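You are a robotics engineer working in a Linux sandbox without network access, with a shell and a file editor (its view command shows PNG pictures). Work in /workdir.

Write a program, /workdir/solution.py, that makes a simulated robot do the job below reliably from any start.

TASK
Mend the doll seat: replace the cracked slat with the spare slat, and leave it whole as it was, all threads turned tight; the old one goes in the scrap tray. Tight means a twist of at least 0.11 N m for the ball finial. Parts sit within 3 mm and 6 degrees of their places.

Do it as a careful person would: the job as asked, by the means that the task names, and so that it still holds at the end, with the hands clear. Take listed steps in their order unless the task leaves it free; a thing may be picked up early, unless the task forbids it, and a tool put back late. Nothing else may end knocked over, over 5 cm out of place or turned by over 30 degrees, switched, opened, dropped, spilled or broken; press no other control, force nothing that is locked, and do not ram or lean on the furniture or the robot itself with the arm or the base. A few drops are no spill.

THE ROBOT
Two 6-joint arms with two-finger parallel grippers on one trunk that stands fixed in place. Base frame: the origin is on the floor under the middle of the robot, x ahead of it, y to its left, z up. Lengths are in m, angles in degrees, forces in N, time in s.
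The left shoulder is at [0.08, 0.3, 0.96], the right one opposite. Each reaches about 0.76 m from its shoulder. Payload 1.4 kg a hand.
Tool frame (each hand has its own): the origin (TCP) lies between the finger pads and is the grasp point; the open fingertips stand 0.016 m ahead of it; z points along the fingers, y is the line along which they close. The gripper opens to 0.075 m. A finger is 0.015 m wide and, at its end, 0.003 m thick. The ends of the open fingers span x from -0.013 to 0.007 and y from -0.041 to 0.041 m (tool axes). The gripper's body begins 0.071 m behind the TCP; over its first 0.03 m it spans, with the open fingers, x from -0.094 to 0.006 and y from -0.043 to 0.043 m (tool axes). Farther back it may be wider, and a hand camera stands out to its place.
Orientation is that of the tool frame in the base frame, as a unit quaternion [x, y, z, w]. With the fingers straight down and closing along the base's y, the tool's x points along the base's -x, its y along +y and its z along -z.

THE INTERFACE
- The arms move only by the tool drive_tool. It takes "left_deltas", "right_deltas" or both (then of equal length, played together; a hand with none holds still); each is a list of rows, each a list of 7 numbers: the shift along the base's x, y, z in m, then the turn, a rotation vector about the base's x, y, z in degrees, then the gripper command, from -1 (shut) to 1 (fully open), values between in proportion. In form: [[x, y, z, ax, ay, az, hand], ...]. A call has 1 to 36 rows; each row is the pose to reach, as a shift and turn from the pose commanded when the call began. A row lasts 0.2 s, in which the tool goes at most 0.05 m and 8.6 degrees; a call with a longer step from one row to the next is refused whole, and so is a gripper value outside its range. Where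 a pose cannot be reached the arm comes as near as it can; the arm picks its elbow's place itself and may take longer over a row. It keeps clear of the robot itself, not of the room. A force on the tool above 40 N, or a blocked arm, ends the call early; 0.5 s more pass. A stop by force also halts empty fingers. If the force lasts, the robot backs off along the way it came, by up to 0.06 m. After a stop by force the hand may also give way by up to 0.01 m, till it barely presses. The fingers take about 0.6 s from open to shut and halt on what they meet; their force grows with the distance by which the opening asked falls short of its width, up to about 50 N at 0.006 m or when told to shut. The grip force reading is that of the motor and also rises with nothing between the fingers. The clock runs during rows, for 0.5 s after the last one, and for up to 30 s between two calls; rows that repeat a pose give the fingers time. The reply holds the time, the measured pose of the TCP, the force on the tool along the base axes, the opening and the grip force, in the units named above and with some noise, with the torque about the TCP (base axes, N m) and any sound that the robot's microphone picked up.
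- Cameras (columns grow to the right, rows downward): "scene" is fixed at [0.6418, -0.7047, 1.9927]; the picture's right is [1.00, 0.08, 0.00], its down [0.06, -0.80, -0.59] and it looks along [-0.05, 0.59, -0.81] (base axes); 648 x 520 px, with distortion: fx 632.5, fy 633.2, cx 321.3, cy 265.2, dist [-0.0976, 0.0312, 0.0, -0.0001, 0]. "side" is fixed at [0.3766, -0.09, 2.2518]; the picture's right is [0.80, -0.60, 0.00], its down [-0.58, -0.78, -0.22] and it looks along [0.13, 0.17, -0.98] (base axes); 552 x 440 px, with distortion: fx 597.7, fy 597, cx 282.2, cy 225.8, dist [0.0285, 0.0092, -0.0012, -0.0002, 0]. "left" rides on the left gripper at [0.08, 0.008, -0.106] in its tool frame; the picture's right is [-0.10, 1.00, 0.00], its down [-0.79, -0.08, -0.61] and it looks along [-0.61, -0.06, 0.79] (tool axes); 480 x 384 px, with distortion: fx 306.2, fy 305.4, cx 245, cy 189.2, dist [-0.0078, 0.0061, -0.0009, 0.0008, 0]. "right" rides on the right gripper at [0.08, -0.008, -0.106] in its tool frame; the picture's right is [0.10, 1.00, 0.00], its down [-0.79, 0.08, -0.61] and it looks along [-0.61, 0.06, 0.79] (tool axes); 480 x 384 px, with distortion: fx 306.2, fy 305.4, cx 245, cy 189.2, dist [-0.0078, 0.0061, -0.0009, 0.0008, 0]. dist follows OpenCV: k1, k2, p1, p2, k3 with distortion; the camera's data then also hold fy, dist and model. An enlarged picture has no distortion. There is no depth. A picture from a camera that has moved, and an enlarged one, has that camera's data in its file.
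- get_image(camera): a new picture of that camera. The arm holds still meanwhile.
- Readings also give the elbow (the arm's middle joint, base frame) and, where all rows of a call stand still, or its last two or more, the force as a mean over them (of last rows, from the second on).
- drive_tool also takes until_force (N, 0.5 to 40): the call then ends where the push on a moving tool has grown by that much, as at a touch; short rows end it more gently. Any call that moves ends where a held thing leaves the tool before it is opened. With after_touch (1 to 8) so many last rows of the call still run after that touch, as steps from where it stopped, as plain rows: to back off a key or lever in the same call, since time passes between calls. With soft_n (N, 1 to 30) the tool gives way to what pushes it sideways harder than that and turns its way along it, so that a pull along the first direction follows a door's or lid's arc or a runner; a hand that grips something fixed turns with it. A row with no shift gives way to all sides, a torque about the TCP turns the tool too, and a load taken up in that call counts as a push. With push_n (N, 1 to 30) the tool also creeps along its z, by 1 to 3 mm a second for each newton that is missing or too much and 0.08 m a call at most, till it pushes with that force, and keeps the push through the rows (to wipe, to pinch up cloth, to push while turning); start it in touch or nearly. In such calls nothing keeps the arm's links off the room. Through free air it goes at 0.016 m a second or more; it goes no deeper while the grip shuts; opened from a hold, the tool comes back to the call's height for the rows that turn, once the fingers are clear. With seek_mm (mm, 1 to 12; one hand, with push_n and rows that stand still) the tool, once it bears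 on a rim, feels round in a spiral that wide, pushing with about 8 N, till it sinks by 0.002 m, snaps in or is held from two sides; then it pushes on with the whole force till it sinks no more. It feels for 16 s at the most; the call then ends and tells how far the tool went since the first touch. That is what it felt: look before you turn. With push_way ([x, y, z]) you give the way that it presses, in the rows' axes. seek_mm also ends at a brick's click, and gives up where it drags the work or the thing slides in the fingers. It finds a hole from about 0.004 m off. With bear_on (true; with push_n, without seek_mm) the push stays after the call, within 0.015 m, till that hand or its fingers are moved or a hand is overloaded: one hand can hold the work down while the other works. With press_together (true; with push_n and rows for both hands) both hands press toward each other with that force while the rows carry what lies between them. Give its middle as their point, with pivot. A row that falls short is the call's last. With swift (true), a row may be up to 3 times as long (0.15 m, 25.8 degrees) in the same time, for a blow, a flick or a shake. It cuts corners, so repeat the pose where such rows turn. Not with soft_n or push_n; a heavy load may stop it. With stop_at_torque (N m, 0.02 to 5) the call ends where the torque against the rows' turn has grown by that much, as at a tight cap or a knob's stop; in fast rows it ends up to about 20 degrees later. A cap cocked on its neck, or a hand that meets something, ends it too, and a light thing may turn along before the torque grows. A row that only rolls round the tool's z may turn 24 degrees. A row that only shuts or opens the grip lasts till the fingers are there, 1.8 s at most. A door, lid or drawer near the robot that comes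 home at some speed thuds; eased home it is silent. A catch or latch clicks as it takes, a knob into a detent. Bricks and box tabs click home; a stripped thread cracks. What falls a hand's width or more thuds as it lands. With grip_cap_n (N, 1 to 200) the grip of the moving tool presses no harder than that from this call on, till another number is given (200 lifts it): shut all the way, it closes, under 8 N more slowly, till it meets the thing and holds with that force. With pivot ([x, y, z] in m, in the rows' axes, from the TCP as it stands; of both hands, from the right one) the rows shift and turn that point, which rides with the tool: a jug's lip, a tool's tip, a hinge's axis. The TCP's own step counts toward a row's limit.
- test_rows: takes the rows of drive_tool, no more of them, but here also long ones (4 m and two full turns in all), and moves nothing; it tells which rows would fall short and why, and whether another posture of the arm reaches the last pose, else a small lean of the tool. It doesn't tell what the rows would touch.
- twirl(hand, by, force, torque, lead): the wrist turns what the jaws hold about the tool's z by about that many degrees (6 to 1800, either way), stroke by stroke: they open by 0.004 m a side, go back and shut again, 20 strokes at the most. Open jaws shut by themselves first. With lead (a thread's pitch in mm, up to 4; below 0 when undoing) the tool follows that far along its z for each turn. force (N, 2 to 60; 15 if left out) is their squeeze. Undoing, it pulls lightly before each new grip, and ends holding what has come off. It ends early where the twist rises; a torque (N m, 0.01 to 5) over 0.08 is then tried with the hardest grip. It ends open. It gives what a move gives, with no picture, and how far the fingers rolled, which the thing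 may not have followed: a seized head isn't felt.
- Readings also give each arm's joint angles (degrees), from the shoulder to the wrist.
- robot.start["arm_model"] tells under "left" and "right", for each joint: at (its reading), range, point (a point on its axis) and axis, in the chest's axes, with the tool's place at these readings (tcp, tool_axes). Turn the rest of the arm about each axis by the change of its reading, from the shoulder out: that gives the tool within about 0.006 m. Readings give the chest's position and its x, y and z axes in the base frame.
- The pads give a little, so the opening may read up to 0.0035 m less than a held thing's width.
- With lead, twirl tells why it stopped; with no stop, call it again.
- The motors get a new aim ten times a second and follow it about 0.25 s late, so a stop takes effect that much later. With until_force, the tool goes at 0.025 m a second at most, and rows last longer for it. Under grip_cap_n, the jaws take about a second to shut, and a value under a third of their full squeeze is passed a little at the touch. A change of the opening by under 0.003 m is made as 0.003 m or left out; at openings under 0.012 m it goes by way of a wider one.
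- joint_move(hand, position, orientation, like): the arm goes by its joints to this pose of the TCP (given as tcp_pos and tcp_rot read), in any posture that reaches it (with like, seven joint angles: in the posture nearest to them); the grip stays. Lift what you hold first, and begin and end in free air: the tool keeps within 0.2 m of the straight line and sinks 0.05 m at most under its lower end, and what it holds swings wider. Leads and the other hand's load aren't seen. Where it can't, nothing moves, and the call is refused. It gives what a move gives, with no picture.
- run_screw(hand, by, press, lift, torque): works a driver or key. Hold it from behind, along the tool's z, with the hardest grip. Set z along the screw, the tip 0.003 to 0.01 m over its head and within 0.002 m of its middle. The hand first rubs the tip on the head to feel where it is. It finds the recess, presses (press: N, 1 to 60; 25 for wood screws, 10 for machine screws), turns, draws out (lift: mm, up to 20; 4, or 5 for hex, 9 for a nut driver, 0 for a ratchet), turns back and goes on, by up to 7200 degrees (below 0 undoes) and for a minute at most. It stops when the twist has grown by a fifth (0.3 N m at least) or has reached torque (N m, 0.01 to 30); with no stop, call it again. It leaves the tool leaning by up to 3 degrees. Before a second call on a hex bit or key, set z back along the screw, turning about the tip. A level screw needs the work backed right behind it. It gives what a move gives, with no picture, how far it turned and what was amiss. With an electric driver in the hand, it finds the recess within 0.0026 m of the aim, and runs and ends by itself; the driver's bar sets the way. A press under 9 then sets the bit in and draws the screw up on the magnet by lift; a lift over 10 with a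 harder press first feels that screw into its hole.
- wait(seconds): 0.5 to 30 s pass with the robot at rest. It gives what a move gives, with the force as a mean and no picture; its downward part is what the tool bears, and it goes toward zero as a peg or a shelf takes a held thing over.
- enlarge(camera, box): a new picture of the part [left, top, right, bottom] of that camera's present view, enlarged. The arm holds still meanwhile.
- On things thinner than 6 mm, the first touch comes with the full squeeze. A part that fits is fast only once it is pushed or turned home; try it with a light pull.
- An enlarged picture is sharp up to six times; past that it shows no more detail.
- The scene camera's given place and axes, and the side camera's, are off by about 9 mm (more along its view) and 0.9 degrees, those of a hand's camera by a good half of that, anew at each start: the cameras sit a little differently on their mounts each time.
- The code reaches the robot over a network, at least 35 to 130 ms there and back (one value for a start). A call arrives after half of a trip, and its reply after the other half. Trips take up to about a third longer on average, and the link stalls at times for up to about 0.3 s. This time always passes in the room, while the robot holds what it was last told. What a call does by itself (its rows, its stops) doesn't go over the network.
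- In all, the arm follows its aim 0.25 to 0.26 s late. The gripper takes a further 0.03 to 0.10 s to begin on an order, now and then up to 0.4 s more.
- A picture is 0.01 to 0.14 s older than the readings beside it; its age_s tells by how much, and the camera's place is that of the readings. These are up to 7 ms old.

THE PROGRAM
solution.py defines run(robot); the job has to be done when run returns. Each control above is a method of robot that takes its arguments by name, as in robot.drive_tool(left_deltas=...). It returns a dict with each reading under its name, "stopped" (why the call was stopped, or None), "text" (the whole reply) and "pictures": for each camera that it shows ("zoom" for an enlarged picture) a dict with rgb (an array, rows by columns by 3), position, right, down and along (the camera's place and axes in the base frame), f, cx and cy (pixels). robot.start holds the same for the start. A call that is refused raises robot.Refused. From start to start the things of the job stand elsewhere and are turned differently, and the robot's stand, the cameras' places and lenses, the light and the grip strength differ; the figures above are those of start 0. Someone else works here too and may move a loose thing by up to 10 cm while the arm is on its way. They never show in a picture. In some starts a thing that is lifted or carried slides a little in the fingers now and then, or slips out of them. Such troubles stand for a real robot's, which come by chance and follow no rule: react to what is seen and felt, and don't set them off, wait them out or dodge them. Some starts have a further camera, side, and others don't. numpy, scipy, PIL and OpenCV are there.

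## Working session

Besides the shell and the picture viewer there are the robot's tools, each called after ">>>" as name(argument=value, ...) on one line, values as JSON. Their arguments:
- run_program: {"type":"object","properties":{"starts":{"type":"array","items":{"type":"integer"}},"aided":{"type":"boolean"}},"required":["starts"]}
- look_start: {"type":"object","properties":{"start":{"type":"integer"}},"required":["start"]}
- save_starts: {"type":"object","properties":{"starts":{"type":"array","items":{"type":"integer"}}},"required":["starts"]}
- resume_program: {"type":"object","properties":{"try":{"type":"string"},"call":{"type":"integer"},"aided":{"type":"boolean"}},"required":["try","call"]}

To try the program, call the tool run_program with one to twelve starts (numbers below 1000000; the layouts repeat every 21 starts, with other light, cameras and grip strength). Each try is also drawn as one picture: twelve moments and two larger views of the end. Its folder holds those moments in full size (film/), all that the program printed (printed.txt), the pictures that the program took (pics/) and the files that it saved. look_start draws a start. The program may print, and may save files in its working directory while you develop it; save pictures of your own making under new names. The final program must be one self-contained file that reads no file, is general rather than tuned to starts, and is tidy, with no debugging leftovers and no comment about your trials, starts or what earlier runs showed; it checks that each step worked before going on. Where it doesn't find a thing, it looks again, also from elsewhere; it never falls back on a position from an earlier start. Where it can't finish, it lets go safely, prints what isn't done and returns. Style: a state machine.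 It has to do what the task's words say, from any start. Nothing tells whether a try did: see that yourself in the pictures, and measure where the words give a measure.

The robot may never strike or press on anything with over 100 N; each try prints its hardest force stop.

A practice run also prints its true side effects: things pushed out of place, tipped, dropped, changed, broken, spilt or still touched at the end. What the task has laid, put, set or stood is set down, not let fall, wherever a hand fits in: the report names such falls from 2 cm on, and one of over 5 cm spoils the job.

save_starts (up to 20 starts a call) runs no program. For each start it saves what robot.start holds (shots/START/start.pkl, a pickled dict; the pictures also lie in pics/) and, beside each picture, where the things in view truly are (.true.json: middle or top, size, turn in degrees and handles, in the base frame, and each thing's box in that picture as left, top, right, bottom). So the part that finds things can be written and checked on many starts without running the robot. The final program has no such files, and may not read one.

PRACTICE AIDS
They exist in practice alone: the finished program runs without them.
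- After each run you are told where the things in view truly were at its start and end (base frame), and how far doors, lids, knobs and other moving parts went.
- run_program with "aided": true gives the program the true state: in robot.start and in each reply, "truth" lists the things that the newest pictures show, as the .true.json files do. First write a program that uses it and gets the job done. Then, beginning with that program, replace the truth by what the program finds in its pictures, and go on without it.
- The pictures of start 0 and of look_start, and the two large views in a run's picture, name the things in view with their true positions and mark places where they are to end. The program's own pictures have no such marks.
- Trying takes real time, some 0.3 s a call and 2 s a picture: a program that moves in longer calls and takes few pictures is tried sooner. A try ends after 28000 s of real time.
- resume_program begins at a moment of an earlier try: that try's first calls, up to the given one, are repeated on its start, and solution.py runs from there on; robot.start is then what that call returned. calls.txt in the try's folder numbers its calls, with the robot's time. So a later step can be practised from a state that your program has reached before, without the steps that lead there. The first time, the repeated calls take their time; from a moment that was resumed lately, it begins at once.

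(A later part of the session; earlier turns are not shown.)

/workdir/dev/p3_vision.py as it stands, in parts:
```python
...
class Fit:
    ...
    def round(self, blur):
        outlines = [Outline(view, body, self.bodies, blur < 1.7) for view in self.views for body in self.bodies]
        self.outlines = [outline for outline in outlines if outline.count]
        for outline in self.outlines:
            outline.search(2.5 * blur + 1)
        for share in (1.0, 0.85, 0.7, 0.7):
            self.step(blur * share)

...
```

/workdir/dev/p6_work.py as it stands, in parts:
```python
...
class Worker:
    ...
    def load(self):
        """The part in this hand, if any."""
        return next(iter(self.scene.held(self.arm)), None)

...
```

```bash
        """Set the slat in the hand down in the tray, whichever way up it is held."""
        arm, scene, tray = self.arm, self.scene, self.scene.tray
        rests = np.eye(4), UPSIDE_DOWN, slat.kind.lying, slat.kind.lying @ turn(z=180)
        rest = max(rests, key=lambda frame: tilt(frame @ slat.grip))

        def tool(place, height):
            return self.leaned(self.tool_for(slat, tray.world @ place), TABLE + height)

        def room(place):
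            try:
                space = scene.clearance(tool(place, 0.016), slat.width(slat.grip) + MARGIN, [(slat, slat.grip)])
            except Trouble:
                return -1.0
            return space - 0.1 * np.linalg.norm(place[:2, 3])

        out = turn(z=azimuth(arm, tray.world[:3, 3]) - heading(tray.world))
        spots = product((0, 0.02), (-0.015, 0, 0.015), (-105, -90, -75, -30, 0, 30, 75, 90, 105, 150, 180, 210))
        place = max((out @ shift(-back, side) @ turn(z=yaw) @ rest for back, side, yaw in spots), key=room)
        note("tray place", mmdeg(gap(rest, place)), room(place))  # dev
        self.travel(lambda: tool(place, 0.05), tray)
        self.measure(slat)
        arm.move(tool(place, 0.012), speed=0.04)
        arm.touch_down()
        self.look()
        tr(arm.link, "crack")  # dev
        x, y, z = carry(inverse(tray.world) @ slat.world, [0, 0, 0.017])
        if abs(x) > 0.06 or abs(y) > 0.05 or z > 0.04:
            raise Trouble(f"the {slat.name} is not down in the tray")
        arm.set_opening(arm.opening + MARGIN + 4 * MM)
        slat.hang(SCRAPPED, None, None)
        arm.move(arm.tool @ shift(z=-0.015), self.leaned(raised(arm.tool @ shift(z=-0.03), 0.05)), speed=0.05)

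    def take_over(self, part, grip):
        """Grip the part that the other hand holds out."""
        arm, self.focus = self.arm, part
        arm.set_opening(part.width(grip) + 2 * MARGIN)
        self.fly(part.world @ grip @ shift(z=-0.08))
        self.look(blur=24.0)
        for distance in (0.04, 0.0):
            arm.move(part.world @ grip @ shift(z=-distance), speed=0.05)
            self.look()
        self.align(arm.body, lambda: part.world @ grip, 3 * MM, rise=2.5 * MM)
        self.clasp(part, grip, part.kind.squeeze)
        self.look()
        self.hold(part)

    def withdraw(self):
        """Open the empty hand a little more, back it off whatever it is near and take it to its rest."""
        arm = self.arm
        arm.set_opening(arm.opening + MARGIN * (1.0 if tilt(arm.tool) > 130 else 1.8))
        arm.move(self.leaned(arm.tool @ shift(z=-0.06)), speed=0.06)
        self.rest()

    def slide_seat(self, place):
        """Take the seat by its top rail and slide it to this place."""
        arm, scene, rail = self.arm, self.scene, self.scene.rail
        frames = [rail.world, place @ rail.home]
        grips = [grip for grip in SEAT_GRIPS if self.suits(rail, grip, frames[:1])]
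        if not grips:
            raise Trouble("the seat is out of reach")
        self.close_on(rail, max(grips, key=lambda grip: min(EASY, self.reach(grip, frames))), HARD)
        riding = inverse(arm.tool) @ scene.seat.world
        arm.move(raised(place @ inverse(riding), 1 * MM), speed=0.02)
        arm.relax()
        now = arm.tool @ riding
        scene.seat.place(on_table(*now[:2, 3], heading(now)), sigma=scene.seat.sigma)
        self.let_go(rail, scene.put_home)
        tr(arm.link, "frame")  # dev

    # ---- looking the seat over

    def face_seat(self, choice):
        """Look at the seat's back from one of the sides that the arm reaches; gives the fit with an enlargement."""
        arm, seat = self.arm, self.scene.seat
        middle = shift(*carry(seat.world, [0, 0, 0.118]))
        tools = [middle @ fingers_down(heading(seat.world) + side + askew, 25) @ shift(0.017, 0, -0.15)
                 for askew in (0, -20, 20, -35, 35) for side in (-90, 90)]
        tools = [tool for tool in tools if arm.room(tool) > 8] or tools
        self.focus = seat
        self.fly(tools[choice % len(tools)])
        self.look(blur=16.0)
        return self.look((seat, (0, 0, 0.118), 2.5))

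    # ---- putting parts into the seat

    def enter(self, part, home):
        """Start the part in the hand into its grooves or on to its studs."""
        arm, scene, kind = self.arm, self.scene, part.kind
        away = turn(z=heading(part.grip) + 180) if kind is FINIALS else turn(z=180 * (part.grip[0, 0] > 0))
        clear = STUD_TOP - kind.entry + 0.007

        def over(height, cocked=np.eye(4)):
            frame = shift(*part.bias) @ raised(home, kind.entry + height - home[2, 3])
            return scene.seat.world @ frame @ away @ cocked @ inverse(away)

        def ends():
            """How high over the entry the part's two ends are."""
            return carry(inverse(over(0)) @ part.world, [(-kind.reach, 0, 0), (kind.reach, 0, 0)])[:, 2]

        def poised(x, y):
            """Just over the entry, off to the side by as much as sinking will swing it in."""
            swing = arm.jacobian(part.world[:3, 3])[:3, 1]
            return shift(*swing[:2] / swing[2] * ends().min()) @ over(0.003, shift(x * MM, y * MM) @ kind.lead)

        self.travel(lambda: self.tool_for(part, over(clear + 0.007)), scene.seat)
        self.measure(part)
        for offset in kind.offsets:
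            self.align(part, lambda: over(clear), 1.5 * MM, kind.reach, rise=3 * MM)
            arm.move(self.tool_for(part, over(0.004, kind.lead)), speed=0.02)
            self.measure(part)
            self.align(part, partial(poised, *offset), 0.3 * MM, kind.reach, self.details(part))
            push = np.zeros(6)
            if kind is SLATS:
                arm.sink(ends().min() + 4.5 * MM)
                self.measure(part)
                note("half", mmdeg(gap(over(0), part.world)), ends() * 1e3); tr(arm.link, part.name[-4:], "frame")  # dev
                push = self.wrist_step(part, np.r_[(part.world @ away)[:3, 0] * 5 * MM, 0, 0, 0])
            arm.sink(ends().max() + 7 * MM, push)
            self.measure(part)
            note("sunk", offset, mmdeg(gap(np.eye(4), inverse(over(0) @ away) @ part.world @ away)), ends() * 1e3); tr(arm.link, part.name[-4:], "frame")  # dev
            if ends().max() < -kind.depth:
                return
            arm.move(raised(arm.tool, 0.008), speed=0.02)
            arm.move(self.tool_for(part, over(clear)), speed=0.02)
            self.measure(part)
        raise Trouble(f"the {part.name} does not go in")

    def slide_home(self, part, home):
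        """Lower the entered part to its place and let go of it."""
        arm, scene = self.arm, self.scene
        height = scene.on_seat(part)[2, 3] - home[2, 3]
        while height > 7 * MM:
            step = min(0.03, height - 2 * MM)
            arm.move(self.tool_for(part, scene.seat.world @ raised(home, height - step)), speed=0.03)
            self.look(blur=10.0)
            note("home", mmdeg(gap(home, scene.on_seat(part)))); tr(arm.link, part.name[-4:], "frame")  # dev
            height, before = scene.on_seat(part)[2, 3] - home[2, 3], height
            if before - height < step / 4:
                raise Trouble(f"the {part.name} sticks on its way down")
        arm.touch_down()
        self.look()
        note("home", mmdeg(gap(home, scene.on_seat(part)))); tr(arm.link, part.name[-4:], "frame")  # dev
        if scene.on_seat(part)[2, 3] - home[2, 3] > 3.5 * MM:
            raise Trouble(f"the {part.name} sticks short of its place")
        self.let_go(part, scene.put_home)

    # ---- threads

    def sweep(self, finial):
        """The pitch of the hand that gives the longest stroke round this finial, with the stroke's two headings."""
        arm, seat, best = self.arm, self.scene.seat.world, None
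        frames = [shift(*raised(seat @ finial.home, rise)[:3, 3]) for rise in (0, 0.018)]
        middle = azimuth(arm, frames[0][:3, 3])
        for pitch in (0, 10, 20, 30, 36):
            half = 0
            while half < 85 and all(arm.at_ease(frame @ ball_grip(middle + side * (half + 5), pitch))
                                    for frame in frames for side in (-1, 0, 1)):
                half += 5
            if best is None or half > best[0] + 5:
                best = half, pitch
            if half >= 80:
                break
        return best[1], middle - best[0], middle + best[0]

    def surround(self, finial, sense):
        """Bring the open fingers about the ball, ready for a stroke in this sense; gives the stroke's angle."""
        arm, scene = self.arm, self.scene
        pitch, *ends = self.sweep(finial)
        if ends[1] - ends[0] < 30:
            raise Trouble(f"the {finial.name} is out of reach")
        yaw = ends[sense < 0]

        def round_ball(angle):
            return shift(*finial.world[:3, 3]) @ ball_grip(angle, pitch)

        if np.linalg.norm(arm.tool[:3, 3] - carry(finial.world, BALL)) > 0.02:
            arm.set_opening(0.04)
            self.travel(lambda: raised(round_ball(yaw), 0.03), scene.seat)
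        else:
            arm.set_opening(0.037)
            out = azimuth(arm, finial.world[:3, 3])
            now = out + wrap(heading(arm.tool) + 180 - out)
            arm.move(*map(round_ball, np.linspace(now, yaw, int(abs(now - yaw) / 7.4) + 2)[1:]))
            self.look()
        self.align(arm.body, lambda: round_ball(yaw), 2.0 * MM, rise=3.0 * MM)
        note("height", round(finial.local[2, 3] * 1e3, 2), round(finial.undone * 1e3, 2), pitch, round(ends[1] - ends[0])); tr(arm.link, "finial", "frame")  # dev
        return sense * (ends[1] - ends[0])

    def stroke(self, finial, angle, force):
        """Grip the finial for a turn, which also draws the seat back if it has wandered."""
        self.clasp(finial, np.eye(4), force)
        pull = (carry(self.scene.work_place, finial.home[:3, 3]) - finial.world[:3, 3]) * [1, 1, 0]
        length = np.clip(np.linalg.norm(pull) - 3 * MM, 0, 3 * MM) * (1.0 * MM < finial.undone < THREAD - 1.5 * MM)
        return Stroke(self.arm, carry(finial.world, BALL), angle, pull * length / (np.linalg.norm(pull) + 1e-9))

    def turned(self, finial, angle):
        """Book a turn of the finial along its thread."""
        finial.undone += PITCH * angle / 360
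        lowest = finial.home[2, 3]
        self.scene.put_home(finial, np.clip(finial.local[2, 3] + PITCH * angle / 360, lowest, lowest + THREAD))

    def unscrew(self, finial):
        """Turn the finial off its stud; ends with it in the hand."""
        for _ in range(100):
            angle = self.surround(finial, 1)
            stroke = self.stroke(finial, angle, HARD if finial.tight else finial.kind.squeeze)
            if finial.tight:
                stroke.advance(0.5, PRESS)
                stroke.advance(20, PRESS)
                finial.tight = False
            stroke.advance(angle, 2, ease=True)
            self.turned(finial, stroke.done)
            if finial.undone > THREAD + 0.2 * MM and self.comes_off(finial):
                return
            if finial.undone > 1.7 * THREAD:
                break
        finial.undone = THREAD / 2
        raise Trouble(f"the {finial.name} does not come off")

    def comes_off(self, finial):
        """Lift the gripped finial a little and see whether the seat stays behind."""
        arm, scene = self.arm, self.scene
        self.look()
        height, begin = finial.local[2, 3], arm.tool
        for _ in range(2):
            self.measure(finial)
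        seen = scene.on_seat(finial)[:3, 3]
        arm.move(raised(arm.tool, 0.007), speed=0.02)
        rise = scene.apart(finial, self.look(*self.details(finial), blur=12.0))[2, 3] - seen[2]
        note("lift", round(rise * 1e3, 1), (seen - finial.home[:3, 3]) * 1e3); tr(arm.link, "finial", "frame")  # dev
        if rise > 3 * MM:
            finial.bias = np.clip(seen - finial.home[:3, 3] - [0, 0, THREAD], -2 * MM, 2 * MM)
            return True
        arm.move(begin, speed=0.02)
        scene.put_home(finial, height)
        return False

    def start_thread(self, finial):
        """Give the entered finial its first turn before the fingers leave it."""
        self.scene.put_home(finial, finial.home[2, 3] + THREAD)
        finial.undone = THREAD
        _, *ends = self.sweep(finial)
        stroke = self.stroke(finial, ends[0] - ends[1], finial.kind.squeeze)
        stroke.advance(ends[1] - ends[0], 4, ease=True)
        self.turned(finial, stroke.done)

    def screw(self, finial):
        """Turn the finial down its stud till it is tight, and leave it."""
        while finial.undone > 1.0 * MM:
            angle = max(self.surround(finial, -1), -360 * (finial.undone - 0.9 * MM) / PITCH)
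            stroke = self.stroke(finial, angle, finial.kind.squeeze)
            stroke.advance(angle, 4, ease=True)
            self.turned(finial, stroke.done)
        angles, idle = self.idle_twist(finial)
        while not finial.tight:
            if finial.undone < -4 * MM:
                raise Trouble(f"the {finial.name} does not get tight")
            stroke, felt = self.stroke(finial, self.surround(finial, -1), HARD), [0.0]
            while not stroke.finished and not finial.tight:
                twist = stroke.advance(np.clip((TIGHT - felt[-1]) / THREAD_RATE * 0.7, 2.5, 12), PRESS)
                felt.append(twist - np.interp(-stroke.done, angles, idle))
                finial.tight = min(felt[-2:]) > 0.85 * TIGHT and felt[-1] > TIGHT
            note("felt", round(stroke.done), np.array(felt[1:]))  # dev
            self.arm.relax()
            self.turned(finial, stroke.done)
        self.let_go(finial, self.scene.put_home)
        tr(self.arm.link, "finial", "frame")  # dev

    def idle_twist(self, finial):
        """What the wrist's own friction reads along a stroke with open fingers, by angle."""
        angle = self.surround(finial, -1)
        stroke, readings = Stroke(self.arm, carry(finial.world, BALL), angle, np.zeros(3)), []
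        while not stroke.finished:
            twist = stroke.advance(12, 0)
            readings.append((-stroke.done, twist))
        note("idle", np.array(readings)[:, 1])  # dev
        return np.transpose(readings)
E
```

```text
(no output)
```

```bash
cd /workdir/dev; wc -l p5_scene.py p6_work.py dims.py; tail -n 5 p5_scene.py; tail -n 3 p6_work.py; python3 - <<'E'
import glob,json,numpy as np
L=[]
for f in sorted(glob.glob('/workdir/shots/*/pics/000_scene.true.json')):
    d=json.load(open(f));d=d if isinstance(d,list) else d['things']
    for t in d:
        if 'leaflet' in t['name']: L.append((*t['centre'][:2],t['yaw'],*t['size']))
print(np.array(L).round(2))
E
```

```text
  341 p5_scene.py
  609 p6_work.py
   56 dims.py
 1006 total
        view = self.settle(thing, views, options, spread(25, 25, 0.1, 0.1, 0.1, 12), 50, 0.6)
        if view:
            shot = shots[views.index(view)]
            shot.arm.believe(view.camera.parent.world, shot.angles)
        return thing.known
            readings.append((-stroke.done, twist))
        note("idle", np.array(readings)[:, 1])  # dev
        return np.transpose(readings)
[]
```

```bash
cd /workdir/dev; python3 - <<'E'
import glob,json,numpy as np
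L={}
for f in sorted(glob.glob('/workdir/shots/*/pics/*.true.json')):
    d=json.load(open(f));d=d if isinstance(d,list) else d['things']
    for t in d:
        if 'leaflet' in t['name']: L[f.split('/')[3]]=(*t['centre'],t['yaw'],*t['size'])
print(len(L),np.array(list(L.values())).round(2))
E
grep -h -o "leaflet middle [^;]*" ../runs/0*/log.txt | head -3; ls /workdir/shots | head -30; ls /workdir/shots/3/pics
```

```text
0 []
0
1
10
11
12
13
14
15
16
17
18
19
2
20
21
22
23
24
25
26
27
28
29
3
30
31
32
33
34
35
000_left.json
000_left.png
000_left.true.json
000_right.json
000_right.png
000_right.true.json
000_scene.json
000_scene.png
000_scene.true.json
000_side.json
000_side.png
000_side.true.json
```

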